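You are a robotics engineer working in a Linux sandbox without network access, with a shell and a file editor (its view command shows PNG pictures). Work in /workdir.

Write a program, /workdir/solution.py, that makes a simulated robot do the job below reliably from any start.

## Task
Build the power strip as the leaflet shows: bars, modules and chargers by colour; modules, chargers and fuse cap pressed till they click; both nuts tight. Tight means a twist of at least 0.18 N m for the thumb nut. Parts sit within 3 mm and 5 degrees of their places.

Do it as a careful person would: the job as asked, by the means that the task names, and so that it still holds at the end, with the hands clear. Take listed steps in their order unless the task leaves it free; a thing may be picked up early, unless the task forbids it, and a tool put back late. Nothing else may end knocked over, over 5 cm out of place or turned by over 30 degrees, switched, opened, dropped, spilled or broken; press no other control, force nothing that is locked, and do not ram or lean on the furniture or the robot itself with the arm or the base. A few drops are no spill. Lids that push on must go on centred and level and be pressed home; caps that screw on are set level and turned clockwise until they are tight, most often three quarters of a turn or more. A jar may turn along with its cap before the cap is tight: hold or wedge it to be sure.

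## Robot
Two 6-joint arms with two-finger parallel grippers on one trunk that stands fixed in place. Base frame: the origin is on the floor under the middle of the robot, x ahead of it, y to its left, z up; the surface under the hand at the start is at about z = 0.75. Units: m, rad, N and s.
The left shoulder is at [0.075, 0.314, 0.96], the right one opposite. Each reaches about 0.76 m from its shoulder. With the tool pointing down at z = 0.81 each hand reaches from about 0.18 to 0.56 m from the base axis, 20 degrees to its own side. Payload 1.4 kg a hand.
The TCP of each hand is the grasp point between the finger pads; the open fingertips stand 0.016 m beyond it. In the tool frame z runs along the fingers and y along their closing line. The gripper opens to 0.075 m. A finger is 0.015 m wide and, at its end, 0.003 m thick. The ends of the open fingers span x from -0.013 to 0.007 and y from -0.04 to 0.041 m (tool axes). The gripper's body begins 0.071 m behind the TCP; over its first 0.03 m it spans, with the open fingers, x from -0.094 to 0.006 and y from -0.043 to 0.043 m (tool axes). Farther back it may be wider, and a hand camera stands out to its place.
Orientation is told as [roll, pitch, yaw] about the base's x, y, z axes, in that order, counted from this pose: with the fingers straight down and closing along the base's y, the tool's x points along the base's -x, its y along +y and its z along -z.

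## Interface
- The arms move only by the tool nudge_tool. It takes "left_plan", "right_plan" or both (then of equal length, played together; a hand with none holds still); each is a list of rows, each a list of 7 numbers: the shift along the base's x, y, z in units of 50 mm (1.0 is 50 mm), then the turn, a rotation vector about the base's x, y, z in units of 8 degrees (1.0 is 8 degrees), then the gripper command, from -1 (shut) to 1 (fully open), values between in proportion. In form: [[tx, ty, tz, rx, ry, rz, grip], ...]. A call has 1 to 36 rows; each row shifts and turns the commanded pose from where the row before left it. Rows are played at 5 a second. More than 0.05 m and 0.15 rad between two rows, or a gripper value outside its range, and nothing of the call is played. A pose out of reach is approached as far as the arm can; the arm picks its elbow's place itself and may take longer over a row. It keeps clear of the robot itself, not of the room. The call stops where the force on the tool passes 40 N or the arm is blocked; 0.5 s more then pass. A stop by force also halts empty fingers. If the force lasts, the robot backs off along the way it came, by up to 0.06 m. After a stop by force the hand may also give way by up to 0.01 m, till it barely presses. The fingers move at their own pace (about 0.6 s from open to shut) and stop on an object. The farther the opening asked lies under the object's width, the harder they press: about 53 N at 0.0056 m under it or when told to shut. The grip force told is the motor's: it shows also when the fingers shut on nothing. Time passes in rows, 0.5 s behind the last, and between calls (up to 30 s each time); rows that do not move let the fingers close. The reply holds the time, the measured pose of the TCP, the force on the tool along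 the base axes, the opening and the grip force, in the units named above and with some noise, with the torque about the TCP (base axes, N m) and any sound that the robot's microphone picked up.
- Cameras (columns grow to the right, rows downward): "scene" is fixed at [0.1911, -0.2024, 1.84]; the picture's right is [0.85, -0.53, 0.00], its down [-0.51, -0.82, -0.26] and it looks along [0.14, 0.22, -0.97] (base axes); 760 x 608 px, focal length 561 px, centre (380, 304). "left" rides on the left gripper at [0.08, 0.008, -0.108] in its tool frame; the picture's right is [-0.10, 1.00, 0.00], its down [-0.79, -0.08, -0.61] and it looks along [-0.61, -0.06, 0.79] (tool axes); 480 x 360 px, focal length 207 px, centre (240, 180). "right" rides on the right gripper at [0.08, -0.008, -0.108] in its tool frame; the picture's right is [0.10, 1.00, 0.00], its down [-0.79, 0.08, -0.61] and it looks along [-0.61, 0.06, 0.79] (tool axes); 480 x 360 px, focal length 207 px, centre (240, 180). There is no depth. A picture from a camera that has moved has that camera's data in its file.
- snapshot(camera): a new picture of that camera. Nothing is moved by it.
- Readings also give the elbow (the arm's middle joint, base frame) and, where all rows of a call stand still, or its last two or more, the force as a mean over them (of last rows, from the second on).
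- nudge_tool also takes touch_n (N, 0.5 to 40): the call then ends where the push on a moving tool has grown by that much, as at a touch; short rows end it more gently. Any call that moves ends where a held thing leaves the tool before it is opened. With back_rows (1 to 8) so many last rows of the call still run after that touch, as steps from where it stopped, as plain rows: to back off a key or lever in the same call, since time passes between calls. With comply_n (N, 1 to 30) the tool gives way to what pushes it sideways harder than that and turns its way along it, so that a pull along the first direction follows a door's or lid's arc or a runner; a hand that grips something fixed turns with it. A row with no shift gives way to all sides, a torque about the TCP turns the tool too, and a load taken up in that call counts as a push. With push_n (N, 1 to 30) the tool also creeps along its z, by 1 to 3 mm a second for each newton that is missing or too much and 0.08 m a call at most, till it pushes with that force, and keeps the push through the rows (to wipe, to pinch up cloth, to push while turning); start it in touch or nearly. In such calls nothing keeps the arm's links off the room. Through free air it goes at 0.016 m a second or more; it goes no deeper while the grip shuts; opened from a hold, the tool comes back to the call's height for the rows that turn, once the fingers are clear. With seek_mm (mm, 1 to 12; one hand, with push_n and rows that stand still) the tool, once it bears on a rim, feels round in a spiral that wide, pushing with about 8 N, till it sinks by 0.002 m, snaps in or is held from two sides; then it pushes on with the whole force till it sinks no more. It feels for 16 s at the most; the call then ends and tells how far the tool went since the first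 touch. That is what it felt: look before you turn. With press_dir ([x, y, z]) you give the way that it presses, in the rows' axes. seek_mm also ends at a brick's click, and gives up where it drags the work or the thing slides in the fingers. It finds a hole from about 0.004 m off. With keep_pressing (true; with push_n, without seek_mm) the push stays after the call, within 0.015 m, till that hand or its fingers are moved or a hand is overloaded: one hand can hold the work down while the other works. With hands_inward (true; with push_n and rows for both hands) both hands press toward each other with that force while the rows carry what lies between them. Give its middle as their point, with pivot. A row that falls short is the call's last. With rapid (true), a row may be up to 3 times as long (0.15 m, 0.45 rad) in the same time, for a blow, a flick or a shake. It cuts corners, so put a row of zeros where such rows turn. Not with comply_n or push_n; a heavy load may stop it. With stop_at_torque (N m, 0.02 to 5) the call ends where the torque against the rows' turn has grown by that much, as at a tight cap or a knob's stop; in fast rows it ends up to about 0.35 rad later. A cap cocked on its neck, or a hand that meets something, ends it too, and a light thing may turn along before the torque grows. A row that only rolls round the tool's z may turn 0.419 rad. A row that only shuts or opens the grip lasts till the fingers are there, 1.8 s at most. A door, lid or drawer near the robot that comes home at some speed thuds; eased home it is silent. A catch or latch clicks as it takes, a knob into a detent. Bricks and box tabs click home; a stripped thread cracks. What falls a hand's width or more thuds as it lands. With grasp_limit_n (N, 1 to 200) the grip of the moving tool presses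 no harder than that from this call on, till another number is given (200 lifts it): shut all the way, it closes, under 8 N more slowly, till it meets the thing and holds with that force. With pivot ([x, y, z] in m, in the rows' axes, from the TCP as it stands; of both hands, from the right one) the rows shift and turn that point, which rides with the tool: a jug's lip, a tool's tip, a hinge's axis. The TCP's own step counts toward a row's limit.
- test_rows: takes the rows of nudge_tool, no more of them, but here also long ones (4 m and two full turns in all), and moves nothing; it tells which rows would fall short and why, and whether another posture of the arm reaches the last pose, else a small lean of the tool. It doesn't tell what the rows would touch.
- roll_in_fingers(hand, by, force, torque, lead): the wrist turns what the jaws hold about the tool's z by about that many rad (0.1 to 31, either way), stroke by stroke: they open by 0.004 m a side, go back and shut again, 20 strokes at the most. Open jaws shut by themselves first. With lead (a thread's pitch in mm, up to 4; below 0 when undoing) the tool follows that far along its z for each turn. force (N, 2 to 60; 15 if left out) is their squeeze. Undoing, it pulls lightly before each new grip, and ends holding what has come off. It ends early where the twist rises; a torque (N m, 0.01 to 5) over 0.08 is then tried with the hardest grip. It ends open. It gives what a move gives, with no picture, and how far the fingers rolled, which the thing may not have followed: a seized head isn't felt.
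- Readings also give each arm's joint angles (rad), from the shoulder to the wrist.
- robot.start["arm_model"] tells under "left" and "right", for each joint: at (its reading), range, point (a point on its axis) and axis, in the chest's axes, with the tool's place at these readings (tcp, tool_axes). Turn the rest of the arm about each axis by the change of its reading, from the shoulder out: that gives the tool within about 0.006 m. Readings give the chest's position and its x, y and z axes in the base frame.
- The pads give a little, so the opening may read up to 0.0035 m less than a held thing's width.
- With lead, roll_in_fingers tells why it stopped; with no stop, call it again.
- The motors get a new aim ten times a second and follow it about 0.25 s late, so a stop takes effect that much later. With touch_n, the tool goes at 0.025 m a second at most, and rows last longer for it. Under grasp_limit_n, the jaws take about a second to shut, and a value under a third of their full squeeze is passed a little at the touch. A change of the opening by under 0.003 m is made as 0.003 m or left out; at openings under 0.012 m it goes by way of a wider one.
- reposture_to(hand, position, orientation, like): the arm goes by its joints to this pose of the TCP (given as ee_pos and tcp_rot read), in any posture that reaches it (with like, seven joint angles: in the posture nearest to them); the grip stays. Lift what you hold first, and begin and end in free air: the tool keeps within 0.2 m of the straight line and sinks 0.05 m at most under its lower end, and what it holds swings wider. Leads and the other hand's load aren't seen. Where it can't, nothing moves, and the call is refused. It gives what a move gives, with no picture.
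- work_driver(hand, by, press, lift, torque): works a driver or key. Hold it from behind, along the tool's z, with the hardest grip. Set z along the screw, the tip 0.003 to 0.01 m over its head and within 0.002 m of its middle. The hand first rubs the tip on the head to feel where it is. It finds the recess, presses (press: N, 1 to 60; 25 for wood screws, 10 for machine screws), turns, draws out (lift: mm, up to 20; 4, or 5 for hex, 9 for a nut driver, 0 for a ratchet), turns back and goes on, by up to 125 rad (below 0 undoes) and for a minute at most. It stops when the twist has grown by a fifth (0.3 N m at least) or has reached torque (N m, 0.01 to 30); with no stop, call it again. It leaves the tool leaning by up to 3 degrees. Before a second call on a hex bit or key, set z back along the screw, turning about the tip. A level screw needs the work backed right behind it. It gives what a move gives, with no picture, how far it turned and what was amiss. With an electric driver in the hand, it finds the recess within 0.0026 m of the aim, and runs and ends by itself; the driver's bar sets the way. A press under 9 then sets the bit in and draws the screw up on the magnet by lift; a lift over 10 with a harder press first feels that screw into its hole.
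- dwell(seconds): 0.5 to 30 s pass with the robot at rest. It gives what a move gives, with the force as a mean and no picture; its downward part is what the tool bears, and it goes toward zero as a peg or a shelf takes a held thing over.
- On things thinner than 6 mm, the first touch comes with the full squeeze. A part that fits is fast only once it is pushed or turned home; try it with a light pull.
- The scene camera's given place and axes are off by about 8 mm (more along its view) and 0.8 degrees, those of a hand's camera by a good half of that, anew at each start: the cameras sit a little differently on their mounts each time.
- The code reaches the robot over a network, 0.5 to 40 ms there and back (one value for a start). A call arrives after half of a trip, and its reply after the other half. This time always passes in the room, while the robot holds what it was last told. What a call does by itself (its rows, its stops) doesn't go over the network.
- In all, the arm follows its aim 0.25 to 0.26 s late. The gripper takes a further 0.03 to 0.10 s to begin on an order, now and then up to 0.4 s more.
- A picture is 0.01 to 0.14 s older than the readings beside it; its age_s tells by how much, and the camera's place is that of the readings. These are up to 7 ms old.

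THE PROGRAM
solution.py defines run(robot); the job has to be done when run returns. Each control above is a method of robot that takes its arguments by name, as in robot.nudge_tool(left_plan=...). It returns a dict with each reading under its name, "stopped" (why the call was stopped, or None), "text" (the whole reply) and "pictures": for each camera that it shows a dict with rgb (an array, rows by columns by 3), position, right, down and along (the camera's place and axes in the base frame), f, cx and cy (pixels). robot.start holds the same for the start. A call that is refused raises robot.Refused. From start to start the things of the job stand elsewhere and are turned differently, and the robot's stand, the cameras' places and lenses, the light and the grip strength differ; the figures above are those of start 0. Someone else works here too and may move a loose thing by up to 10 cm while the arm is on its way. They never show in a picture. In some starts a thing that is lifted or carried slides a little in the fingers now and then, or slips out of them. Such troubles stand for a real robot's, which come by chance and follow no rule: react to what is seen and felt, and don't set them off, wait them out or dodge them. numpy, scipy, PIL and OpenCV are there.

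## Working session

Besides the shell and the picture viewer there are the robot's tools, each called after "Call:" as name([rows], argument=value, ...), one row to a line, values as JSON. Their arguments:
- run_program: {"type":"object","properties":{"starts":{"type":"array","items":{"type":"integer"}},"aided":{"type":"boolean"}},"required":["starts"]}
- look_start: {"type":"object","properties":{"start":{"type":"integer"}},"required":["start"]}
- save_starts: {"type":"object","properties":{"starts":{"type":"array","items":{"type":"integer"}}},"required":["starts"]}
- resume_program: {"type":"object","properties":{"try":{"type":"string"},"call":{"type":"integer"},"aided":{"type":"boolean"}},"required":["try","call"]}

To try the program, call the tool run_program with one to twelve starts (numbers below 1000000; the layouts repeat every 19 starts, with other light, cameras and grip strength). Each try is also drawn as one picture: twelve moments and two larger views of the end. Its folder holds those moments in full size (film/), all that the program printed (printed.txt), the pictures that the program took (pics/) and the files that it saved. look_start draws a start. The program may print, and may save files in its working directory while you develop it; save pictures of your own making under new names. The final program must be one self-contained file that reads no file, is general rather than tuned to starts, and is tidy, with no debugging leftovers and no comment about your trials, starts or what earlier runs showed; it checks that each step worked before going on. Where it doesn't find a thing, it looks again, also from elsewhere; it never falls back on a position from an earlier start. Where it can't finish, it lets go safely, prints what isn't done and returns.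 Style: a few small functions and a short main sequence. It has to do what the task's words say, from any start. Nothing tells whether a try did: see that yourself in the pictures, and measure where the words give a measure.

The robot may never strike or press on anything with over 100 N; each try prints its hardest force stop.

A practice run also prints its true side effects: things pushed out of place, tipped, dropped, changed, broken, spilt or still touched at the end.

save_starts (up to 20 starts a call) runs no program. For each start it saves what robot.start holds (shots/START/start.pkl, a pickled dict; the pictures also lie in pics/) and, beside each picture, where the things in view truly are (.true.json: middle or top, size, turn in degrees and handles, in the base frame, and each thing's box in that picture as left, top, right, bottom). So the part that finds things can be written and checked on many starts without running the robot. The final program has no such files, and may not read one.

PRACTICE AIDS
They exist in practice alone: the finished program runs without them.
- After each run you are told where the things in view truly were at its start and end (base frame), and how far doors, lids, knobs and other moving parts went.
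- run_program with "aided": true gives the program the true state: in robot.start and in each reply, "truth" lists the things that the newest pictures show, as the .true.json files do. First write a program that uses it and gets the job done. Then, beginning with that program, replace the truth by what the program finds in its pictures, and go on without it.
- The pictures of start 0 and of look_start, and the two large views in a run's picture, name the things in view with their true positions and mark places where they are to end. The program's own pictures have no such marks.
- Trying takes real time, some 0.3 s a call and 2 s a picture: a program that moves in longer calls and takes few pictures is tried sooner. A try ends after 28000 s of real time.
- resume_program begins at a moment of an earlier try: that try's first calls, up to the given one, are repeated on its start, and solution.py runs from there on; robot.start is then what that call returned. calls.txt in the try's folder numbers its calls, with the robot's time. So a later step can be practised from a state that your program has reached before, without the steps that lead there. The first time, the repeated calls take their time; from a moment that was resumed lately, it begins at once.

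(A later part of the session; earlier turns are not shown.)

```bash
cd /workdir && cat src/f_world.py src/d_view.py; grep -n "bar\|BAR" src/c_parts.py
```

```text
# ---------------------------------------------------------------- what is known

class Part:
    """A thing, with its pose on its parent: the table (None), the chassis or an arm."""

    def __init__(self, name):
        self.name, self.kind, self.shape = name, name.split()[-1], SHAPES[name]
        self.parent, self.local, self.slot, self.measured_in = None, np.eye(4), None, None
        self.long, self.homes, self.taken, self.seat, self.failed = self.shape.high[0] > 0.06, [], np.eye(4), None, []
        self.inspected, self.dropped, self.fitted, self.stuck, self.strokes = False, False, False, 0, 0

    @property
    def proof(self):
        """The share of its edges that has to show; less for pale things."""
        return 0.35 if self.name.startswith("white") or self.shape is FALLEN_FUSE else 0.5

    def where(self):
        return self.parent.where() @ self.local if self.parent else self.local

    def tipped(self):
        return abs(self.where()[2, 2]) < 0.5

    def fallen(self):
        return self.kind in FALLEN_HOLDS and tilt(self.where()) > 35

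    def slopes(self, count):
        above = self.parent.where() if self.parent else np.eye(4)
        slopes = carried(above, self.where()) @ self.parent.slopes(count) if self.parent else np.zeros((6, count))
        slopes[:, self.slot] = both(above[:3, :3])
        return slopes

    def absorb(self, step):
        self.local = moved(self.local, step)


class World:
    """A Kalman filter over the errors of both arms and the poses of all parts."""

    def __init__(self, start):
        self.cov, self.parts = np.zeros((0, 0)), []
        self.arms = [self.enrol(Arm(name, start), Arm.ERRORS) for name in ("left", "right")]

    def enrol(self, item, spread):
        item.slot = len(self.cov) + np.arange(len(spread))
        self.cov = np.pad(self.cov, (0, len(spread)))
        self.cov[item.slot, item.slot] = spread ** 2
        return item

    def add(self, name):
        return self.enrol(Part(name), np.zeros(6))

    def loosen(self, item, spread, keep=1.0):
        """Makes a part's pose, or an arm's passing error, less certain by standard deviations or by a covariance."""
        slot = item.slot[-6:]
        self.cov[slot] *= keep
        self.cov[:, slot] *= keep
        self.cov[np.ix_(slot, slot)] += np.diag(spread ** 2) if spread.ndim == 1 else spread

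    def put(self, part, parent, local, spread):
        self.forget(part)
        self.parts.append(part)
        part.parent, part.local, part.measured_in = parent, local, None
        self.loosen(part, spread, keep=0)

    def forget(self, part):
        self.parts = [other for other in self.parts if other is not part]

    def relative(self, part, frame, offset=np.eye(4)):
        """A part's pose seen from a frame (an arm, a part or the table), and its slopes over the filter's state."""
        origin, T, slopes = frame.where() if frame else np.eye(4), part.where(), part.slopes(len(self.cov))
        if frame:
            slopes = slopes - carried(origin, T) @ frame.slopes(len(self.cov))
        return inv(origin @ offset) @ T, both((origin @ offset)[:3, :3].T) @ slopes

    def attach(self, part, parent, spread):
        change = np.eye(len(self.cov))
        part.local, change[part.slot] = self.relative(part, parent)
        part.parent, part.measured_in, self.cov = parent, None, change @ self.cov @ change.T
        self.loosen(part, spread)

    def correct(self, slopes, information, pull):
        gain = self.cov @ slopes.T @ np.linalg.inv(np.eye(6) + information @ slopes @ self.cov @ slopes.T)
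        self.cov = self.cov - gain @ information @ slopes @ self.cov
        self.cov = (self.cov + self.cov.T) / 2
        for item in self.arms + self.parts:
            item.absorb((gain @ pull)[item.slot])

    def expect(self, part, local, spread):
        """Takes in that a part must lie near this pose on its parent."""
        self.correct(np.eye(len(self.cov))[part.slot], np.diag(spread ** -2), gap(local, part.local) / spread ** 2)

    def read(self, reply):
        for arm in self.arms:
            before, force = arm.reading, arm.force
            arm.read(reply)
            way = size(gap(arm.reading, before) * [1, 1, 1, 0.2, 0.2, 0.2]) + abs(arm.force[2] - force[2]) * MM
            keep = np.exp(-way / 0.08)
            arm.error[-6:] *= keep
            self.loosen(arm, Arm.ERRORS[-6:] * np.sqrt(1 - keep ** 2 + min(way / (5 * MM), 0.3)), keep)

    def saved(self):
        return self.cov.copy(), [arm.error.copy() for arm in self.arms], [(p, p.parent, p.local) for p in self.parts]

    def restore(self, saved):
        self.cov, self.parts = saved[0].copy(), [part for part, _, _ in saved[2]]
        for arm, error in zip(self.arms, saved[1]):
            arm.error = error.copy()
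        for part, parent, local in saved[2]:
            part.parent, part.local = parent, local

    def postures(self):
        return [(arm.reading, arm.q, arm.play, arm.width) for arm in self.arms]

    def recall(self, postures):
        """Sets the arms as they stood at another moment, to use a picture from then."""
        for arm, posture in zip(self.arms, postures):
            arm.reading, arm.q, arm.play, arm.width = posture
            arm.error[-6:] = 0
            self.loosen(arm, Arm.ERRORS[-6:], keep=0)

    @contextmanager
    def looking_back(self):
        now = self.postures()
        yield
        self.recall(now)

    def hint(self, arm, part, T, spread):
        """Takes in that a part shows near T as reckoned by this arm."""
        local, slopes = self.relative(part, arm)
        self.correct(slopes, np.diag(spread ** -2), gap(inv(arm.where()) @ T, local) / spread ** 2)

    def scene(self, camera, without=None):
        """All shapes with their poses in a camera's frame."""
        robot = [(shape, arm.where() @ T) for arm in self.arms for shape, T in arm.hand()] + [(CHEST, np.eye(4))]
        return [(shape, inv(camera) @ T) for shape, T in robot + [(p.shape, p.where()) for p in self.parts if p is not without]]

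    def see(self, arm, view, part, slips=()):
        """Updates a part from a picture and gives the share of its edges found; None where it is out of sight.

        Slips are covariances of further ways it may have moved, taken on only where they fit the picture clearly better."""
        T, slopes = self.relative(part, arm, arm.mount)
        others = self.scene(arm.where() @ arm.mount, part)
        edges = visible_edges(view, part.shape, T, others)
        if len(edges.points) < min(len(part.shape.points) / 30, 60):
            return None
        spread, own = slopes @ self.cov @ slopes.T, slopes[:, part.slot]
        range_error = T[:3, 3] * size(T[:3, 3]) / view.focal / np.ptp(part.shape.body, axis=0).max()
        floor = np.diag(doubt(0.12, 0.04) ** 2) + np.pad(np.outer(range_error, range_error), (0, 3))
        steady, share, evidence = fit_shape(view, part.shape, T, spread + floor, others)
        taken = np.zeros(6)
        for slip in slips if share < 0.85 else ():
            slipped, other, found = fit_shape(view, part.shape, T, spread + floor + own @ slip @ own.T, others)
            shift = ((view.pixels(apply(slipped, edges.points)) - view.pixels(apply(steady, edges.points))) * edges.across).sum(1)
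            if other > share + 0.08 and (part.parent is None or share < part.proof or np.abs(shift).max() > 2):
                share, evidence, taken = other, found, slip
        if share >= part.proof and (part.measured_in is not arm or taken.any()):
            part.measured_in = arm if part.parent is arm else part.measured_in
            self.loosen(part, taken)
            soften = np.linalg.inv(np.eye(6) + evidence[0] @ floor)
            self.correct(slopes, soften @ evidence[0], soften @ evidence[1])
        note("see", arm.name, part.name, len(edges.points), round(share, 2), taken.any(), gap(self.relative(part, arm, arm.mount)[0], T))  #D
        return share


# ---------------------------------------------------------------- pictures

OPPONENT = np.array([[0.33, 0.33, 0.33], [0.7, -0.7, 0], [0.4, 0.4, -0.8]], np.float32)


class View:
    """One picture, in brightness and two colour channels, scaled so that the table is white."""

    def __init__(self, picture, arm=None, postures=None):
        self.arm, self.postures, self.free = arm, postures, None
        self.focal, self.centre = picture["f"], np.array([picture["cx"], picture["cy"]]) - 0.5
        rgb = np.asarray(picture["rgb"], np.float32)
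        self.extent = np.array(rgb.shape[1::-1])
        few = rgb[::4, ::4].reshape(-1, 3)
        grey = few[np.ptp(few, axis=1) <= 0.3 * few.max(1) + 5]
        low, high = np.percentile(grey.sum(1), [70, 92])
        white = grey[(grey.sum(1) >= low) & (grey.sum(1) <= high)].mean(0)
        self.image = rgb / np.maximum(white, 40) @ OPPONENT.T

    def pixels(self, points):
        return self.centre + self.focal * points[..., :2] / np.maximum(points[..., 2:], 1e-3)

    def rays(self, pixels):
        return np.c_[(pixels - self.centre) / self.focal, np.ones(len(pixels))]

    def inside(self, pixels, margin=3):
        return ((pixels >= margin) & (pixels <= self.extent - 1 - margin)).all(-1)

    @lru_cache(12)
    def slopes(self, blur):
        smooth = cv2.GaussianBlur(self.image, (0, 0), blur)
        return [cv2.Scharr(smooth, -1, k, 1 - k, scale=np.hypot(blur, 1.1) * 2.5 / 32) for k in (1, 0)]

    def change(self, pixels, across, blur):
        """Change of colour over an edge at these pixels (samples x places x 2), along each sample's normal."""
        pixels = np.ascontiguousarray(pixels, np.float32)
        return sum(cv2.remap(slope, pixels, None, cv2.INTER_LINEAR) * across[:, k, None, None].astype(np.float32)
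                   for k, slope in enumerate(self.slopes(blur)))


def first_hit(view, scene, pixels):
    """Depth and colour that the scene, a list of (shape, pose in the camera's frame), shows at the pixels."""
    depth, colour = np.full(len(pixels), 9.0), np.ones((len(pixels), 3))
    for shape, T in scene:
        corners = apply(T, shape.corners)
        box = view.pixels(corners)
        near = np.flatnonzero(((pixels >= box.min(0)) & (pixels <= box.max(0))).all(1))
        if len(near) and corners[:, 2].max() > 0:
            hit, solid = shape.cast(T, view.rays(pixels[near]))
            closer = hit < depth[near]
            depth[near[closer]], colour[near[closer]] = hit[closer], shape.colours[solid[closer]]
    return depth, colour


def visible_edges(view, shape, T, others=(), most=500):
    """The edge points of a shape at T that nothing hides from the view."""
    points, faces = apply(T, shape.points), shape.faces @ T[:3, :3].T
    facing = np.einsum("nfk,nk->nf", faces, points) < 0
    rim, outward = facing[:, 0] != facing[:, 1], unit(faces.sum(1))
    sharp = (faces[:, 0] * faces[:, 1]).sum(1) < 0.8
    keep = np.flatnonzero((rim | (sharp & facing.all(1))) & (points[:, 2] > 0.02) & view.inside(view.pixels(points)))
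    keep = keep[np.argsort(np.random.default_rng(0).random(len(keep)) * points[keep, 2] ** 2)[:3 * most]]
    points, outward, radius = points[keep], outward[keep], shape.radius[keep] * sharp[keep, None]
    side = unit(np.cross(points, shape.tangents[keep] @ T[:3, :3].T))
    side *= np.where((side * outward).sum(1) < 0, -1, 1)[:, None]
    across = unit(side[:, :2])
    probes = view.pixels(points) + np.array([-1.3, -0.25, 0.25, 1.3])[:, None, None] * across
    depth, colour = first_hit(view, [(shape, T), *others], probes.reshape(-1, 2))
    depth, colour = depth.reshape(4, -1) - points[:, 2], colour.reshape(4, -1, 3)
    slack = np.where(sharp[keep], 1.5, 6) * points[:, 2] / view.focal
    contrast = (colour[2] + colour[3] - colour[0] - colour[1]) / 2 @ OPPONENT.T
    bend = np.abs(depth[0] - depth[1] - depth[2] + depth[3]) + np.abs(depth[1] - depth[2] - (depth[0] - depth[3]) / 5.2)
    own = (colour[1] == shape.colours[shape.owner[keep]]).all(1)
    good = own & (depth[1:3].min(0) > -slack) & (depth.min(0) > -6 * slack) & ((size(contrast) > 0.05) | (bend > 0.4 * slack))
    contrast[(colour[1:3] == COLOURS["chrome"]).all(2).any(0)] = 0
    contrast[(colour[1:3] == COLOURS["brass"]).all(2).any(0), 0] = 0
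    points += radius * (np.where(rim[keep, None], side, outward) - 1.41 * outward)
    good = np.flatnonzero(good)[:most]
    return Edges(view, apply(inv(T), points[good]), across[good], contrast[good], keep[good])


class Edges:
    """Edge points of one thing, their normals in a view, and the change of colour expected over each."""

    def __init__(self, view, points, across, contrast, index=None):
        self.view, self.points, self.across, self.plain, self.index = view, points, across, size(contrast) < 0.16, index
        self.gain = np.ones(contrast.shape, np.float32)
        self.gain[:, 0] = np.where(size(contrast[:, 1:]) > 0.14, np.minimum(2 * np.abs(contrast[:, 0]), 0.5), 1)
        self.contrast = np.float32(contrast * self.gain)
        self.weight = np.where(self.plain, 0.4, 1.0)

    def strength(self, pixels, blur):
        """How like its expected edge each point's surroundings are at these pixels; 1 is a clear edge."""
        change = self.view.change(pixels, self.across, blur) * self.gain[:, None]
        along = np.einsum("nkc,nc->nk", change, unit(self.contrast))
        astray = np.sqrt(np.maximum(np.einsum("nkc,nkc->nk", change, change) - along ** 2, 0))
        coloured = (along - 0.6 * astray) / (0.03 + 0.25 * size(self.contrast)[:, None])
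        return np.where(self.plain[:, None], np.abs(change[..., 0]) / 0.09, np.maximum(coloured, 0))

    def scores(self, poses, blur):
        """Share of the edges that the picture bears out, for each of many poses."""
        points = np.einsum("kij,nj->nki", poses[:, :3, :3], self.points, optimize=True) + poses[:, :3, 3]
        return self.weight @ np.tanh(0.6 * self.strength(self.view.pixels(points), blur)) / max(self.weight.sum(), 1e-9)

    def offsets(self, T, reach):
        """Pixels from each point to the nearest fitting edge, its weight, and how a step of T changes them."""
        points = apply(T, self.points)
        steps = np.arange(-reach - 0.5, reach + 0.6, 0.5)
        s = self.strength(self.view.pixels(points)[:, None] + steps[:, None] * self.across[:, None], 0.7)
        peak = (s[:, 1:-1] >= s[:, :-2]) & (s[:, 1:-1] > s[:, 2:]) & (s[:, 1:-1] > 0.45)
        merit = peak * np.tanh(0.6 * s[:, 1:-1]) * np.exp(-0.8 * (steps[1:-1] / reach) ** 2)
        row, best = np.arange(len(s)), merit.argmax(1) + 1
        before, top, after = s[row, best - 1], s[row, best], s[row, best + 1]
        offset = steps[best] + 0.25 * np.clip((after - before) / np.maximum(2 * top - before - after, 1e-6), -1, 1)
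        pull = np.c_[self.across, -(self.across * points[:, :2]).sum(1) / points[:, 2]] * self.view.focal / points[:, 2:]
        slope = np.c_[pull, np.cross(points - T[:3, 3], pull)]
        return offset, self.weight * (merit.max(1) > 0) * np.minimum(top, 1), slope


def best_guess(sights, shape, T, spread):
    """The best-fitting of many poses drawn around T with this covariance, narrowed down round by round.

    Each sight is a view, the pose of T's frame before its camera, and the other shapes that it shows."""
    random, root = np.random.default_rng(1), np.linalg.cholesky(spread + 1e-14 * np.eye(6))
    mean, shrunk, best = np.zeros(6), np.eye(6), T
    for _ in range(7):
        draws = mean + np.vstack([np.zeros(6), random.normal(size=(700, 6))]) @ shrunk.T
        poses, scores, scatter = many_moved(T, draws @ root.T), -0.002 * size(draws) ** 2, 0
        for view, frame, others in sights:
            edges, shown = visible_edges(view, shape, frame @ best, others, 160), frame @ poses
            if len(edges.points) >= 10:
                scatter = np.median([size(view.pixels(shown[:, :3, :3] @ p + shown[:, :3, 3]).std(0)) for p in edges.points[:9]])
                scores += edges.scores(shown, float(np.clip(np.round(scatter / 3), 1, 4))) / len(sights)
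        order = np.argsort(-scores)[:30]
        mean, best = draws[order[0]], poses[order[0]]
        if scatter < 2.5 / len(sights):
            break
        shrunk = np.linalg.cholesky(np.cov(draws[order].T) + 0.05 * shrunk @ shrunk.T)
    return best


def colour_votes(view, shape, T, others):
    """For pixels that should show a shape: the brightness expected there, and whether the colour is like its own."""
    inner = shape.body.min(0) + np.ptp(shape.body, axis=0) * np.random.default_rng(3).uniform(0.15, 0.85, (200, 3))
    pixels = view.pixels(apply(T, inner))
    pixels = pixels[view.inside(pixels)].round()
    depth, solid = shape.cast(T, view.rays(pixels))
    shown = (depth < first_hit(view, others, pixels)[0]) & shape.matt[solid]
    seen, wanted = view.image[tuple(pixels[shown].astype(int).T[::-1])], shape.colours[solid[shown]] @ OPPONENT.T
    tint, hue = seen[:, 1:] / (seen[:, :1] + 0.05), wanted[:, 1:] / (wanted[:, :1] + 0.05)
    nearest = hue * np.clip((tint * hue).sum(1) / (size(hue) ** 2 + 1e-6), 0.35, 1.8)[:, None]
    light = seen[:, 0] / wanted[:, 0]
    return np.c_[wanted[:, 0], (size(tint - nearest) < 0.13 + 0.12 * size(nearest)) & (light > 0.25) & (light < 2.2)]


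def colour_fit(votes):
    """From 0.3 to 1: how well the worst of a shape's main colours is borne out."""
    groups = [votes[votes[:, 0] == light, 1] for light in np.unique(votes[:, 0])]
    return min([1.0] + [0.3 + 1.2 * group.mean() for group in groups if len(group) > max(15, len(votes) / 4)])


def weigh(lines, weight, slope, offset):
    """Least-squares sums for edge points, where each straight line may show a quarter of a pixel off as a whole."""
    rows, members = np.c_[slope, offset], (np.unique(lines)[:, None] == lines) * weight
    sums = members @ rows
    total = rows.T @ (rows * weight[:, None]) - sums.T @ (sums / (members.sum(1, keepdims=True) + 16))
    return total[:6, :6], total[:6, 6]


def fit_shape(view, shape, expected, spread, others):
    """Fits a shape to a view. Gives its pose, the share of edges found, and the evidence as (information, pull)."""
    T, prior = best_guess([(view, np.eye(4), others)], shape, expected, spread), np.linalg.inv(spread + 1e-14 * np.eye(6))
    for reaches in ((3, 2.5), (2, 1.5, 1.5)):
        edges = visible_edges(view, shape, T, others)
        if len(edges.points) < 10:
            return T, 0.0, None
        for reach in reaches:
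            offset, weight, slope = edges.offsets(T, reach)
            share = edges.weight @ ((weight > 0) & (np.abs(offset) < 0.9)) / edges.weight.sum()
            information, pull = weigh(shape.lines[edges.index], 4 * weight / (1 + (3 * offset / reach) ** 2), slope, offset)
            pull += information @ gap(T, expected)
            T = moved(expected, np.linalg.solve(information + prior, pull))
    return T, share, (information, pull)


7:BARS = {"brown": -19, "green": 0, "blue": 19}
19:    for colour, y in BARS.items():
25:def bar_solids(colour):
84:    **{colour + " bar": bar_solids(colour) for colour in BARS},
94:# Over the dark chassis, a bar shows only by its gleaming edge.
95:SHADED_BAR = Shape([prism(oblong(289, 3), -9, 9, "shade")] + [prism(oblong(289, 3), 9 * end, 9.1 * end, "gleam") for end in ENDS], 4, 12)
```

```bash
cd /workdir && export OMP_NUM_THREADS=1 && python3 sh.py 054_start220 26 27 29 35 55 54 -s 1.6 -k 2
```

```text
(no output)
```

View /workdir/v/a.png

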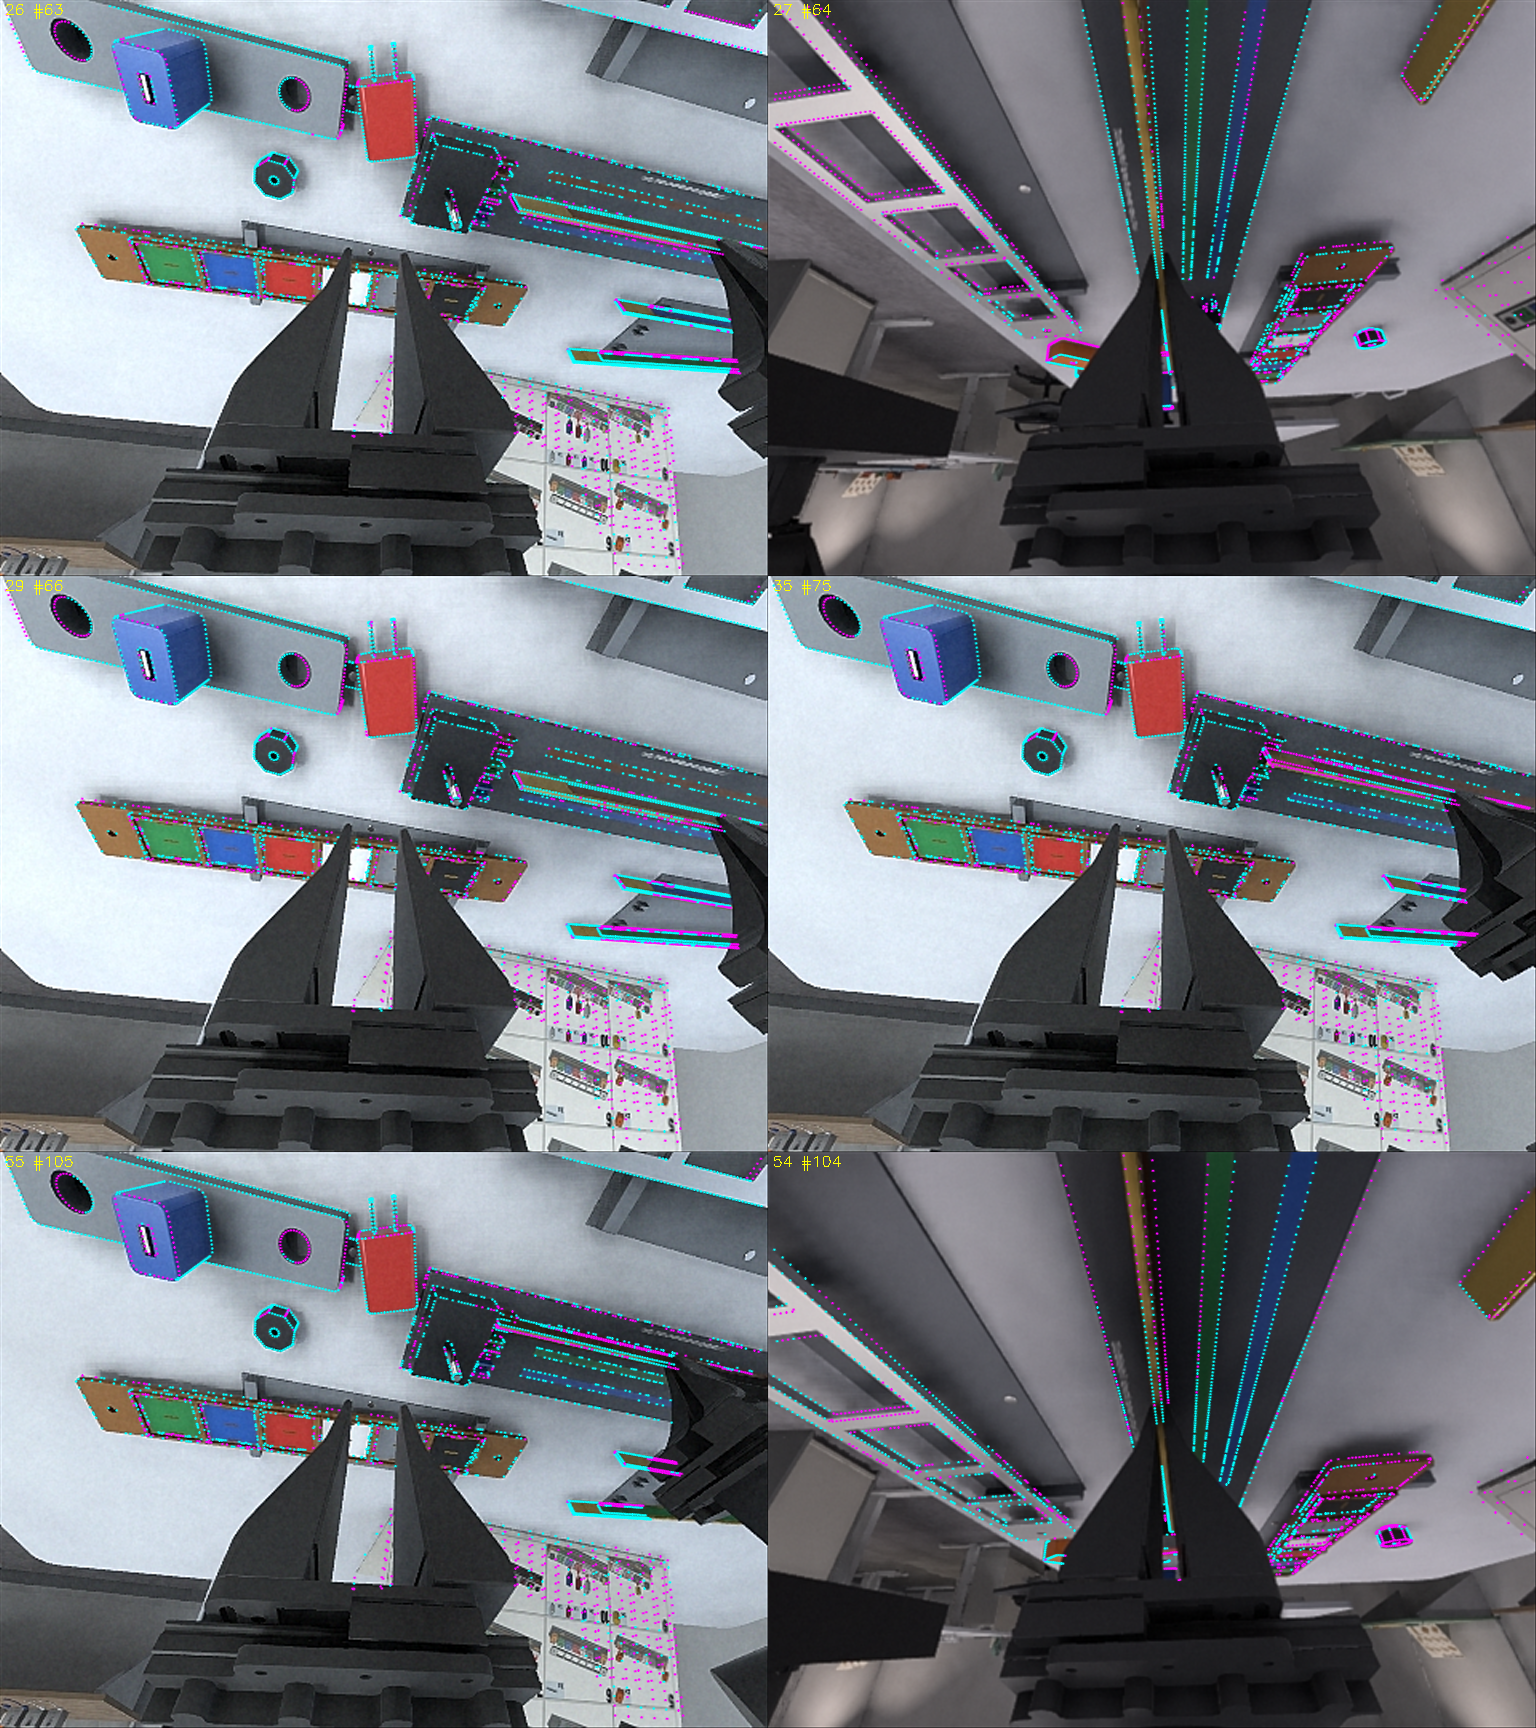

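```bash
cd /workdir && ./st 054_start220 '^#144 ' 150 '^see|shot|miss|route|KEEP|^#' 130 | head -120
```

```text
 off 1.5 [0.2 0.8 8. -0.2 0.4 -0.2] [-1.2 -0.1] True [1.5 -1.2 0.1]
 off 7.6 [-0.3 -0.5 6.2 -0.3 0.3 0.2] [-1.2 -0.1] False [-1.3 -0.1 0.4]
 off 7.5 [0. -0.2 0.4 -0.2 0.2 -0.2] [-1.2 -0.1] False [-1.8 2.4 -0.5]
 off 2.8 [0.5 0.1 1.8 -0.2 -0.2 -0.1] [-1.2 -0.1] False [-0.3 1.5 0.7]
 off 2.8 [0.5 0.1 0.6 -0.4 -0.2 -0.2] [-1.2 -0.1] False [0.3 -0.6 4.4]
 off 2.9 [1.1 -0.2 6.1 -0.5 0.3 0.1] [1.1 -0.4] True [-1.5 1.1 -1.3]
 off 6.7 [0.9 -0.4 5. -0.5 0.4 0.1] [1.1 -0.4] False [0.9 -0.3 -0.4]
 off 5.8 [1.1 -0.1 2.1 -0.3 0.4 -0. ] [1.1 -0.4] False [0.4 1.1 -1.2]
 off 2.2 [1.4 -0. 2.1 -0.2 -0. 0.1] [1.1 -0.4] False [-0.8 0.7 0.5]
 off 2.3 [1. -0.1 0.1 -0.4 0.2 0. ] [1.1 -0.4] False [-4.4 5.2 1.7]
 off 1.8 [0.8 0.5 5.8 -0.4 -0.1 -0.1] [-0.4 0.8] True [-2.1 0.1 -0.9]
 off 7.1 [-0.2 1.4 3. -0.7 0.3 -0.1] [-0.4 0.8] False [0.2 0. -0.3]
 off 5.1 [0.8 0.3 2.7 -0.4 0. -0.1] [-0.4 0.8] False [0.3 0.6 0.2]
 off 2.8 [0.1 1.1 1.8 -0.6 0. -0.1] [-0.4 0.8] False [-3. 2.1 -0.1]
 off 2.6 [0.4 -0.2 1.4 -0.5 -0. -0.1] [-0.4 0.8] False [0.5 0.7 2. ]
 off 2.6 [0.1 -0.4 3.8 -0.5 -0.5 -0.1] [-0.8 -0.8] True [-1. 1. -0.6]
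 off 5.3 [-0.1 0.1 4.4 -0.4 -0.5 -0. ] [-0.8 -0.8] False [-0.6 1.9 -0.3]
 off 6.0 [-0. -0.3 1.5 -0.3 -0.3 -0. ] [-0.8 -0.8] False [0.5 -1. -1. ]
 off 3.1 [0.8 0.1 0.8 0.4 -0.5 -0.1] [-0.8 -0.8] False [1.1 -0.9 2.4]
 off 2.7 [0.5 -4.4 11.8 0.3 0.1 -0. ] [1.7 0.4] True [-0.4 2. -0.3]
 off 14.1 [0.6 -8.2 11.4 0.1 -0.2 0.2] [1.7 0.4] False [-0.8 0.2 -0.3]
 off 14.2 [-1.7 -10.3 6. -0.1 -0.2 0.1] [1.7 0.4] False [-0.4 0.8 -0.3]
 off 13.7 [-11.4 -18.7 13.9 -0.8 0.3 0.2] [-1.8 0.3] True [0.6 -0.4 -2.2]
 off 14.0 [-9.5 -15.3 4.9 -0. 0. 0.1] [-1.5 0.3] False [1. -0.5 -0.9]
 off 6.2 [-9.2 -14.7 1.2 0.2 -0.4 0. ] [-1.6 0.4] False [-1.6 0.5 0.1]
 off 5.0 [-8.9 -15.4 1.4 0.5 -1. 0. ] [-1.6 0.4] False [0.1 -0.7 1.7]
 off 5.4 [-11.2 -17.8 1.1 0.7 -1.4 0.2] [-1.5 0.4] False [-1.4 1.3 0.5]
 off 6.3 [-17.6 -27.2 6.8 -0.3 0.2 0. ] [0.8 -1. ] True [-0.1 0.3 -1.6]
 off 6.1 [-13.1 -23.5 3.2 0.5 -0.7 -0.5] [0.7 -1. ] False [-0.3 -0.3 0.1]
 off 6.1 [-16.1 -25.6 -3.4 -0. -0.4 -0. ] [0.7 -1. ] False [-1.3 1.7 -0.2]
 off [-19.8 -27.5 -4.8 -0.3 -0.2 -0. ]
PRESSED False 5 [-19.5 -27.5 -7.5 0.6 -1. -0.1]
 off 41.9 [-16. -24.6 25.8 0.2 -0.4 -0.1] [0. -0.] False [-0.8 1. -1. ]
 off 27.2 [-17.1 -23.8 19.2 0.2 -0.2 0. ] [0. -0.] False [-0.7 0.9 -0.2]
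 off 20.0 [-18.7 -25.4 11.4 -0.2 0.2 0. ] [0. -0.] False [-0.5 1. -1.5]
 off 11.2 [-18.7 -25.1 -2.4 -0.5 0.5 0.1] [0. -0.] False [2.2 -2.5 -1.7]
 off [-15.4 -21.5 -6.5 -0.1 -0.2 -0.1]
PRESSED False 5 [-12.8 -19.9 -2.1 0.3 -0.2 -0.1]
 off 61.5 [-19.8 -23.5 28.7 -0.3 0.2 0.5] [0. -0.] False [1.4 -0.2 -1.5]
 off 30.1 [-14.9 -20.1 21.7 0.2 -0.1 -0.1] [0. -0.] False [0.6 1.6 -0.6]
 off 23.6 [-17. -23.2 8.8 -0.8 0.6 -0. ] [0. -0.] False [0.7 0.5 -1.1]
 off 10.6 [-14.5 -20.2 3.1 -0. -0. -0.1] [0. -0.] False [-1.9 1.8 0.1]
 off [-16.2 -21.1 -5.5 -0.2 -0.4 0.3]
PRESSED False 5 [-9.6 -17.5 4.7 0.7 -1.4 0. ]
 off 3.0 [-16.1 -21.3 2.9 -0.3 0. -0.2] [-0. 0.] True [0.1 -0.3 -1.9]
 off 3.2 [-13.5 -20.2 -5.6 -0.3 -0.2 -0. ] [-0. 0.] False [1. -1.5 -1.2]
 off [-13.3 -19.2 2.6 -0.1 -0.5 0. ]
PRESSED False 5 [-10.6 -16.5 8.5 0.6 -1.4 -0.2]
 off -4.6 [-13.6 -18.7 1.2 0. -0.5 0.2] [0.1 -0.6] True [0.9 -0.9 -0.6]
 off 1.9 [-13.3 -18.7 0.6 0.3 -0.6 0.1] [0.1 -0.6] False [0.7 -0.3 1.6]
 off 2.8 [-13. -19.5 0.8 0.7 -0.9 -0. ] [0.1 -0.6] False [3.2 -3.7 1.5]
 off 3.0 [-18.4 -22.6 7.3 -0. 0.1 -0.2] [1. 0.7] True [1.2 -1.7 -1.6]
 off 9.1 [-15. -20.5 4.9 -0. -0.3 -0.1] [1. 0.7] False [-0.7 0.9 0.2]
 off 7.5 [-19.1 -23.2 0.1 -0.2 0.1 -0.1] [1. 0.7] False [-0.4 -0.3 0.3]
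 off -0.1 [-18.1 -21.8 -5. 0.1 -0.3 0.2] [1. 0.7] False [2.2 -1.6 0.1]
 off -5.0 [-18.7 -21.9 -6.8 0.2 -0.2 -0. ] [1. 0.7] False [-2.9 2.5 1.4]
 off -4.8 [-17.8 -21.1 -5.2 0.4 -0.3 0. ] [1. 0.7] False [0.6 -0.7 2.8]
 off -4.5 [-19.1 -21.4 3. 0.2 -0.3 -0.1] [-1.9 -0.1] True [-0.8 1.3 0.5]
 off 3.4 [-18.9 -21.3 -1.1 -0.1 -0.1 -0.1] [-1.9 -0.1] False [-0.8 0.7 -0.1]
 off 1.0 [-19.8 -20.9 -4.7 0.1 -0.2 -0. ] [-1.9 -0.1] False [1.3 -0.5 -0.7]
 off -4.2 [-20.4 -21.1 -6.2 0.2 -0.4 0.1] [-1.9 -0.1] False [-2.5 1.2 0.1]
 off -3.5 [-20.7 -21.8 -5.4 0.8 -0.8 -0.1] [-1.9 -0.1] False [-0.6 1.2 1.2]
 off -2.8 [-24.9 -28.9 -0.9 -0.3 0.1 -0.1] [1.9 -0.7] True [1. -0.5 0.4]
 off -1.9 [-22.3 -26.7 -6.2 0.2 -0.3 -0. ] [1.9 -0.7] False [-1.7 1.6 -1.3]
 off [-23.4 -27.9 -3.5 -0.3 -0.1 -0.2]
PRESSED False 5 [-24.1 -29.2 -7.2 -0.1 -0.3 -0.3]
 off 70.6 [-28.3 -28.6 34.4 -0.2 -0.1 0.5] [0. -0.] False [0. 0.7 -0.7]
 off 34.5 [-22.2 -25.7 22. 0.2 -0.1 -0.1] [0. -0.] False [-0.5 1.7 -0.7]
 off 21.9 [-22.6 -27.9 10.1 -0.4 0.2 -0.2] [0. -0.] False [0.7 -1.1 -0.8]
 off 10.4 [-22.9 -25.3 -1.3 -0.3 0.3 0.1] [0. -0.] False [1.2 -1.4 -1.4]
 off [-20.9 -23.4 -4.4 -0.1 0.1 -0.1]
PRESSED False 5 [-19.2 -22.2 -0.8 0.2 0.3 -0.2]
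 off 57.6 [-25.8 -24.4 32. 0.2 -0.3 0.6] [0. -0.] False [-1.3 1.6 0. ]
 off 32.2 [-22.4 -25.2 20.1 0.2 -0.1 -0.2] [0. -0.] False [-0.5 0.6 -0.3]
 off 21.1 [-21.9 -24.4 12.4 0.1 -0.2 0. ] [0. -0.] False [0. 0.8 -0.1]
 off 12.2 [-19.9 -23.9 3.2 -0.1 -0.2 -0.1] [0. -0.] False [1.2 -0.5 -1.3]
 off 4.3 [-21.2 -24. -0.1 0.1 -0.2 -0.1] [0. -0.] False [-0.6 0.3 0. ]
 off [-22.6 -25.4 -5.4 -0.2 0. 0. ]
PRESSED False 5 [-24. -26.6 -5.4 -0.2 0.2 -0.2]
 off 69.2 [-26.7 -26.5 32.9 -0.2 0.1 0.4] [0. -0.] False [2.3 -0.5 -0.6]
 off 33.2 [-23.6 -26.1 17.2 -0.4 0.4 -0.3] [0. -0.] False [-0.8 -0.3 -0.7]
 off 18.1 [-20.9 -24.7 4.6 -0.3 0.4 -0.2] [0. -0.] False [0.1 -0.4 -1.5]
 off 5.4 [-19.9 -22.2 -2.5 0. -0.3 -0. ] [0. -0.] False [-0.1 1. -0.2]
 off [-18.4 -21. -4.4 0.2 -0.1 0.1]
PRESSED False 5 [-19.6 -21.8 -4.6 0.7 -0.2 0. ]
 off 63.4 [-24.2 -23.3 36.8 0.4 -0.8 0.3] [0. -0.] False [1.4 -1. -0.6]
 off 39.0 [-24.9 -26.4 20.3 -0.4 0.4 -0. ] [0. -0.] False [-2.2 0.5 -0.3]
 off 18.2 [-22.9 -26.1 10.3 -0.3 0. 0.2] [0. -0.] False [-0.5 0. -0.8]
 off 14.0 [-18.6 -22.1 3.1 -0.2 -0.1 -0.3] [0. -0.] False [0. -0.8 -1. ]
 off 4.9 [-19.5 -22.9 -1.5 -0.3 0.1 -0. ] [0. -0.] False [-0.5 1.2 -1. ]
 off [-20.4 -23.6 -5.4 -0.6 0.2 -0.1]
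PRESSED False 5 [-19.4 -22.7 -5.4 -0.4 0.1 0. ]
 off 71.6 [-24.3 -24.4 35.9 -0.1 -0.2 0.4] [0. -0.] False [-2.1 1.7 -0.3]
 off 36.4 [-20.1 -22.8 22.6 -0. -0.2 -0.3] [0. -0.] False [0. 0.5 0.5]
 off 23.0 [-21.8 -24.6 8.2 -0.5 0.6 0.3] [0. -0.] False [0.7 -0.8 -0.8]
 off 9.6 [-17.7 -20.8 2. 0.2 -0.1 0. ] [0. -0.] False [0.5 0.9 -0.9]
 off [-19.2 -22.9 -3.9 -0.2 0.3 0.2]
PRESSED False 5 [-17.5 -21.4 -0.7 0.1 0.2 0.1]
```

```bash
cd /workdir && ./st 054_start226 'install brown' 100 '^see|shot|route|KEEP' 150
```

```text
===== install brown bar
way brown bar 3.2866 [(0, 2393, 3)] 4 2
#49 123.7 l 22 at [497.5 117.6 815.5] lag [-0.6 -3. -3.8] F [-3.3 1.2 -0.1] w 28.0
#51 125.1 l 3 at [494.7 116.6 794.6] lag [-2.7 -2.1 -6.5] F [0.7 -1. 0.9] w 17.1
 miss [-1.1 0.6 1.5 -0. -0.1 0.1]
#53 126.5 l 3 at [494.4 116.2 771.7] lag [-1.7 -1.3 -5.4] F [-0.4 0. -0.5] w 17.1
 miss [-1.5 0.2 -0.3 0.1 0.1 -0. ]
 TRUE brown bar est [496. 115.2 760.7] 93.1 true None
#55 129.1 l 2 {G: 15} at [495.6 115.3 769.6] lag [-2.7 -0.5 -3.3] F [0.7 0.2 0.7] w 2.8
#56 130.0 l 2 {G: 200} at [495.4 115.3 769.6] lag [-2.5 -0.5 -3.3] F [-0.1 0.3 0.5] w 2.5
#57 131.9 l 7 at [493.6 116.2 794.5] lag [2.7 -2.8 7.8] F [-0.4 -0.7 -1.2] w 2.5
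 TRUE brown bar est [493.8 116.3 785.1] 93.1 true None
in hand [0.3 -0.1 -1.9 -0.1 -0.2 0.1] 0.0025
#59 136.3 l 16 at [368.1 -77. 818.3] lag [-1.5 -0.4 -2.3] F [0.8 -0.4 -0.2] w 2.5
#60 139.7 r 14 at [389.7 -300.3 889.8] lag [0.1 2.1 -0. ] F [-0.3 -0.3 0.3] w 19.9
#65 141.7 l 3 at [367.3 -77.7 801.7] lag [-0.6 -0.2 -1.2] F [-0.5 -0.1 -0.6] w 2.5
 off 42.6 [-0. -0.8 26.2 -0.3 0.5 0. ] [0. -0.] False [-0.5 -0.1 -0.6]
#68 143.2 l 3 at [368.7 -78.5 796.6] lag [-0.5 1.5 -1.8] F [0. 1.5 -0.6] w 2.5
 off 26.1 [0.9 0.5 21. 0.4 -0.6 0.1] [0. -0.] False [0. 1.5 -0.6]
#71 144.7 l 3 at [369.3 -81. 795.9] lag [-1.5 3.2 -4.1] F [1.5 -1.1 -1.4] w 2.5 felt [3.2 -5.3 9.2 -1.4 -1.1 -0.1]
 off 22.2 [3.6 0.9 20.4 0.2 -0.8 -0.2] [0. -0.] False [1.5 -1.1 -1.4]
#74 146.2 l 3 at [369.1 -80.5 795.7] lag [-1.6 5.7 -7.2] F [0.8 -0.1 2. ] w 2.5
 off 22.6 [3.1 0.8 20.2 0.4 -0.8 -0.1] [0. -0.] False [0.8 -0.1 2. ]
#77 147.7 l 3 at [366.8 -77.8 805.5] lag [1.6 0.4 0.3] F [1.9 -3.4 -1.1] w 2.5
 off 22.8 [-0.6 -1.5 30. -0.2 0. -0.1] [-0. 0.] True [1.9 -3.4 -1.1]
#80 149.2 l 3 at [367.4 -79.3 797. ] lag [0.6 2.7 -1.4] F [1.2 -1.3 -0.2] w 2.5
 off 29.4 [0.9 -0.9 21.6 -0. -0.2 -0.2] [-0. 0.] False [1.2 -1.3 -0.2]
#83 150.8 l 3 at [368.2 -78.2 797.5] lag [0.8 1.8 -5.1] F [-2.3 2.5 1.3] w 2.5
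 off 23.0 [-0.2 -0. 22.2 0.1 -0.1 0. ] [-0. 0.] False [-2.3 2.5 1.3]
#86 152.3 l 3 at [370.1 -82.2 796.1] lag [-2.9 5.1 -7.5] F [0.5 0. 1.5] w 2.5
 off 23.2 [4. 1.6 20.8 0.2 -0.9 -0.1] [-0. 0.] False [0.5 0. 1.5]
#89 153.8 l 3 at [367.6 -79.4 805.9] lag [0.7 -0.4 0.3] F [-1.4 2.9 -0.8] w 2.5
 off 23.6 [-0.8 -0.9 30.5 -0.5 0.1 0. ] [0.1 -0.4] True [-1.4 2.9 -0.8]
#92 155.4 l 3 at [368.9 -79.2 799.2] lag [-0.7 0.5 -3.3] F [-0.2 0.5 -0.5] w 2.5
 off 30.4 [-0.9 0.5 23.8 0.2 -0. 0. ] [0.1 -0.4] False [-0.2 0.5 -0.5]
#95 156.9 l 3 at [368.8 -81.4 797.9] lag [-2.3 0.6 -5.9] F [-2.7 4.3 0.1] w 2.5
 off 23.9 [1.3 0.3 22.6 0.1 -0.2 0. ] [0.1 -0.4] False [-2.7 4.3 0.1]
#98 158.4 l 3 at [369.7 -82.4 797.7] lag [-3.2 3. -9.3] F [0.6 1.2 1. ] w 2.5
 off 23.8 [2.4 1.1 22.3 0.3 -0.7 -0. ] [0.1 -0.4] False [0.6 1.2 1. ]
#101 159.9 l 3 at [368.4 -80.3 803.7] lag [0.5 -0.5 1.6] F [-0.2 1. -0.5] w 2.5
 off 23.9 [0. -0.1 28.3 -0.3 0.3 -0.1] [0.5 0.4] True [-0.2 1. -0.5]
#104 161.5 l 3 at [369. -80.7 797.3] lag [0.2 1.4 -2. ] F [-2.7 3.3 1. ] w 2.5
 off 28.3 [0.5 0.4 21.9 0.3 -0.3 0. ] [0.5 0.4] False [-2.7 3.3 1. ]
#107 163.0 l 3 at [369.5 -81.3 798.5] lag [-0.8 1.2 -5.8] F [-1.8 1. 0.5] w 2.5
 off 23.8 [1.1 0.9 23.1 0.2 -0.5 -0. ] [0.5 0.4] False [-1.8 1. 0.5]
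#110 164.5 l 3 at [370.1 -83.1 796.6] lag [-2.6 3. -7.3] F [-1.1 3.1 0.3] w 2.5
 off 24.0 [3. 1.4 21.2 0.4 -0.9 0. ] [0.5 0.4] False [-1.1 3.1 0.3]
#113 166.0 l 3 at [368.5 -79.8 805.5] lag [0.2 -0. 0.7] F [-0.4 1.5 -0.4] w 2.5
 off 24.1 [-1.3 -0.1 30.1 -0.2 0.2 0.1] [-1. -0.1] True [-0.4 1.5 -0.4]
#116 167.5 l 3 at [370.1 -81.3 799. ] lag [-2. 2.5 -3.1] F [0.5 -0.7 1.6] w 2.5
 off 29.7 [0.3 1.5 23.6 0.4 -0.4 0.1] [-1. -0.1] False [0.5 -0.7 1.6]
#119 169.1 l 3 at [369. -81.3 798.4] lag [-2.4 2.5 -6. ] F [-3.1 2.8 1. ] w 2.5
 off 24.4 [0.3 0.3 22.9 0.2 -0.3 -0.2] [-1. -0.1] False [-3.1 2.8 1. ]
#122 170.6 l 3 at [369.8 -83.5 797.2] lag [-3.8 5.1 -7.9] F [-0.6 -0.8 0.4] w 2.5
 off 24.6 [2.5 1. 21.8 0.3 -1.1 0.1] [-1. -0.1] False [-0.6 -0.8 0.4]
#125 172.1 l 3 at [368.9 -81.3 806. ] lag [-0.7 0.8 -0.6] F [3.8 -4.3 -1.2] w 2.5
 off 24.2 [0.1 0.2 30.6 -0.2 0.1 0.1] [1. -0.4] True [3.8 -4.3 -1.2]
#128 173.6 l 3 at [368.8 -83.2 798.1] lag [-1.9 2.6 -2.7] F [1.4 -2. 3. ] w 2.5
 off 29.9 [2. -0.1 22.6 0.2 -0.4 0.2] [1. -0.4] False [1.4 -2. 3. ]
#131 175.1 l 3 at [369.1 -83.6 797.9] lag [-1.7 3.9 -5.7] F [-1.4 1.2 -0.4] w 2.5
 off 24.3 [2.4 0.2 22.4 0.1 -0.5 -0.1] [1. -0.4] False [-1.4 1.2 -0.4]
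#134 176.7 l 3 at [370.7 -85.5 797.2] lag [-4.4 6.1 -8. ] F [1.7 -1. 3. ] w 2.5
 off 24.5 [4.4 1.7 21.7 0.3 -0.9 -0.1] [1. -0.4] False [1.7 -1. 3. ]
#137 178.2 l 3 at [368. -81.4 801.9] lag [0.6 1.1 2. ] F [-1.1 0.9 -0.4] w 2.5
 off 24.2 [-1.8 -0.9 26.5 -0.6 0.5 -0.3] [-0.3 0.8] True [-1.1 0.9 -0.4]
#140 179.7 l 3 at [370.8 -84. 798.1] lag [-0.6 3.1 -1.6] F [-1.7 3.7 0.8] w 2.5
 off 26.8 [0.5 1.8 22.7 0.2 -0.5 0.2] [-0.3 0.8] False [-1.7 3.7 0.8]
#143 181.3 l 3 at [370.2 -85. 799.1] lag [-1.2 4.5 -5.1] F [0.9 0.4 -0.1] w 2.5
 off 24.5 [1.4 1.1 23.7 0.1 -0.4 -0.2] [-0.3 0.8] False [0.9 0.4 -0.1]
#146 182.8 l 3 at [371. -84.9 798.6] lag [-1.3 4.7 -6.2] F [0.4 -1.2 2.1] w 2.5
 off 25.1 [1.4 2. 23.1 0.3 -0.8 -0.1] [-0.3 0.8] False [0.4 -1.2 2.1]
#149 184.3 l 3 at [366.9 -79.5 805.5] lag [0.9 -1.2 5.5] F [-1.3 0.9 -0.9] w 2.5
 off 25.0 [-3.2 -1.9 30. -0.3 0.7 0.2] [-0.7 -0.8] True [-1.3 0.9 -0.9]
#152 185.8 l 3 at [368.3 -81.8 800.9] lag [-1.4 0.1 -0.3] F [0.5 -1.5 -0.9] w 2.5
 off 30.9 [-0.7 -0.6 25.4 -0.1 -0.1 0. ] [-0.7 -0.8] False [0.5 -1.5 -0.9]
#155 187.3 l 3 at [369.3 -83.3 799.2] lag [-2.1 1.7 -2.3] F [1.8 -1.9 0.7] w 2.5
 off 25.6 [0.8 0.3 23.8 0.2 -0.6 0. ] [-0.7 -0.8] False [1.8 -1.9 0.7]
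#158 188.8 l 3 at [369.5 -84.5 797.6] lag [-3.5 4.5 -7.2] F [-0.1 0.1 0.5] w 2.5
 off 24.9 [2. 0.4 22.1 0.3 -0.7 0. ] [-0.7 -0.8] False [-0.1 0.1 0.5]
#161 190.3 l 3 at [367.2 -82.8 803.7] lag [2.2 1. 1.7] F [-1.2 1.7 -1.7] w 2.5
 off 24.9 [0.7 -1.8 28.2 -0.1 0.4 -0.3] [1.5 0.3] True [-1.2 1.7 -1.7]
#164 191.8 l 3 at [369.7 -83.8 800.7] lag [-0.3 0.2 -0.2] F [-2.8 3.3 -1. ] w 2.5
 off 27.5 [1.6 0.7 25.3 -0. -0.1 -0.1] [1.5 0.3] False [-2.8 3.3 -1. ]
#167 193.3 l 3 at [369.7 -84.3 800.5] lag [-0.3 0.9 -2.3] F [-1.4 2.6 -0.8] w 2.5
 off 25.9 [2.2 0.7 25.1 0.1 -0.3 0.2] [1.5 0.4] False [-1.4 2.6 -0.8]
#170 194.9 l 3 at [371.1 -86.2 798.7] lag [-0.7 2.4 -2.3] F [1.3 -1.5 1.3] w 2.5
 off 25.8 [4.3 2. 23.3 0.3 -1. -0.2] [1.5 0.4] False [1.3 -1.5 1.3]
#173 196.4 l 3 at [369.5 -81.9 805.9] lag [1. 1.4 0.1] F [-1.1 0.3 0. ] w 2.5
 off 26.0 [-2.2 0.5 30.5 0. 0.2 -0.2] [-1.6 0.4] True [-1.1 0.3 0. ]
#176 197.9 l 3 at [369.5 -83. 799.7] lag [1.8 0.1 3.1] F [-1.1 1.7 -0.7] w 2.5
 off 30.6 [-1. 0.4 24.3 -0.1 -0.5 0.5] [-1.6 0.4] False [-1.1 1.7 -0.7]
#179 199.4 l 3 at [371.1 -83.9 800.1] lag [-0.6 1.9 -1.8] F [0.2 -1. -0.6] w 2.5
 off 25.7 [0. 2. 24.7 0.4 -0.4 -0.1] [-1.6 0.4] False [0.2 -1. -0.6]
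#182 200.9 l 3 at [371.2 -83.5 798.7] lag [-2.1 0.6 -1.6] F [-2.9 5. -0.9] w 2.5
 off 25.9 [-0.4 2.2 23.3 0.2 -0.7 0.1] [-1.6 0.4] False [-2.9 5. -0.9]
#185 202.4 l 3 at [369.3 -81. 806.1] lag [0.8 0.8 -0.1] F [-1.5 1.6 -1.1] w 2.5
 off 25.7 [-0.5 0.3 30.7 0.2 0.1 -0.2] [0.8 -1. ] True [-1.5 1.6 -1.1]
#188 203.9 l 3 at [368.8 -84.4 800.6] lag [-1.5 1. 1.7] F [1.6 -1.9 1. ] w 2.5
 off 30.5 [2.9 -0.4 25.3 -0.1 -0.6 0.3] [0.8 -1. ] False [1.6 -1.9 1. ]
#191 205.4 l 3 at [369.6 -84.3 800.2] lag [-1. 3. -1.6] F [2. -0.8 1.4] w 2.5
```

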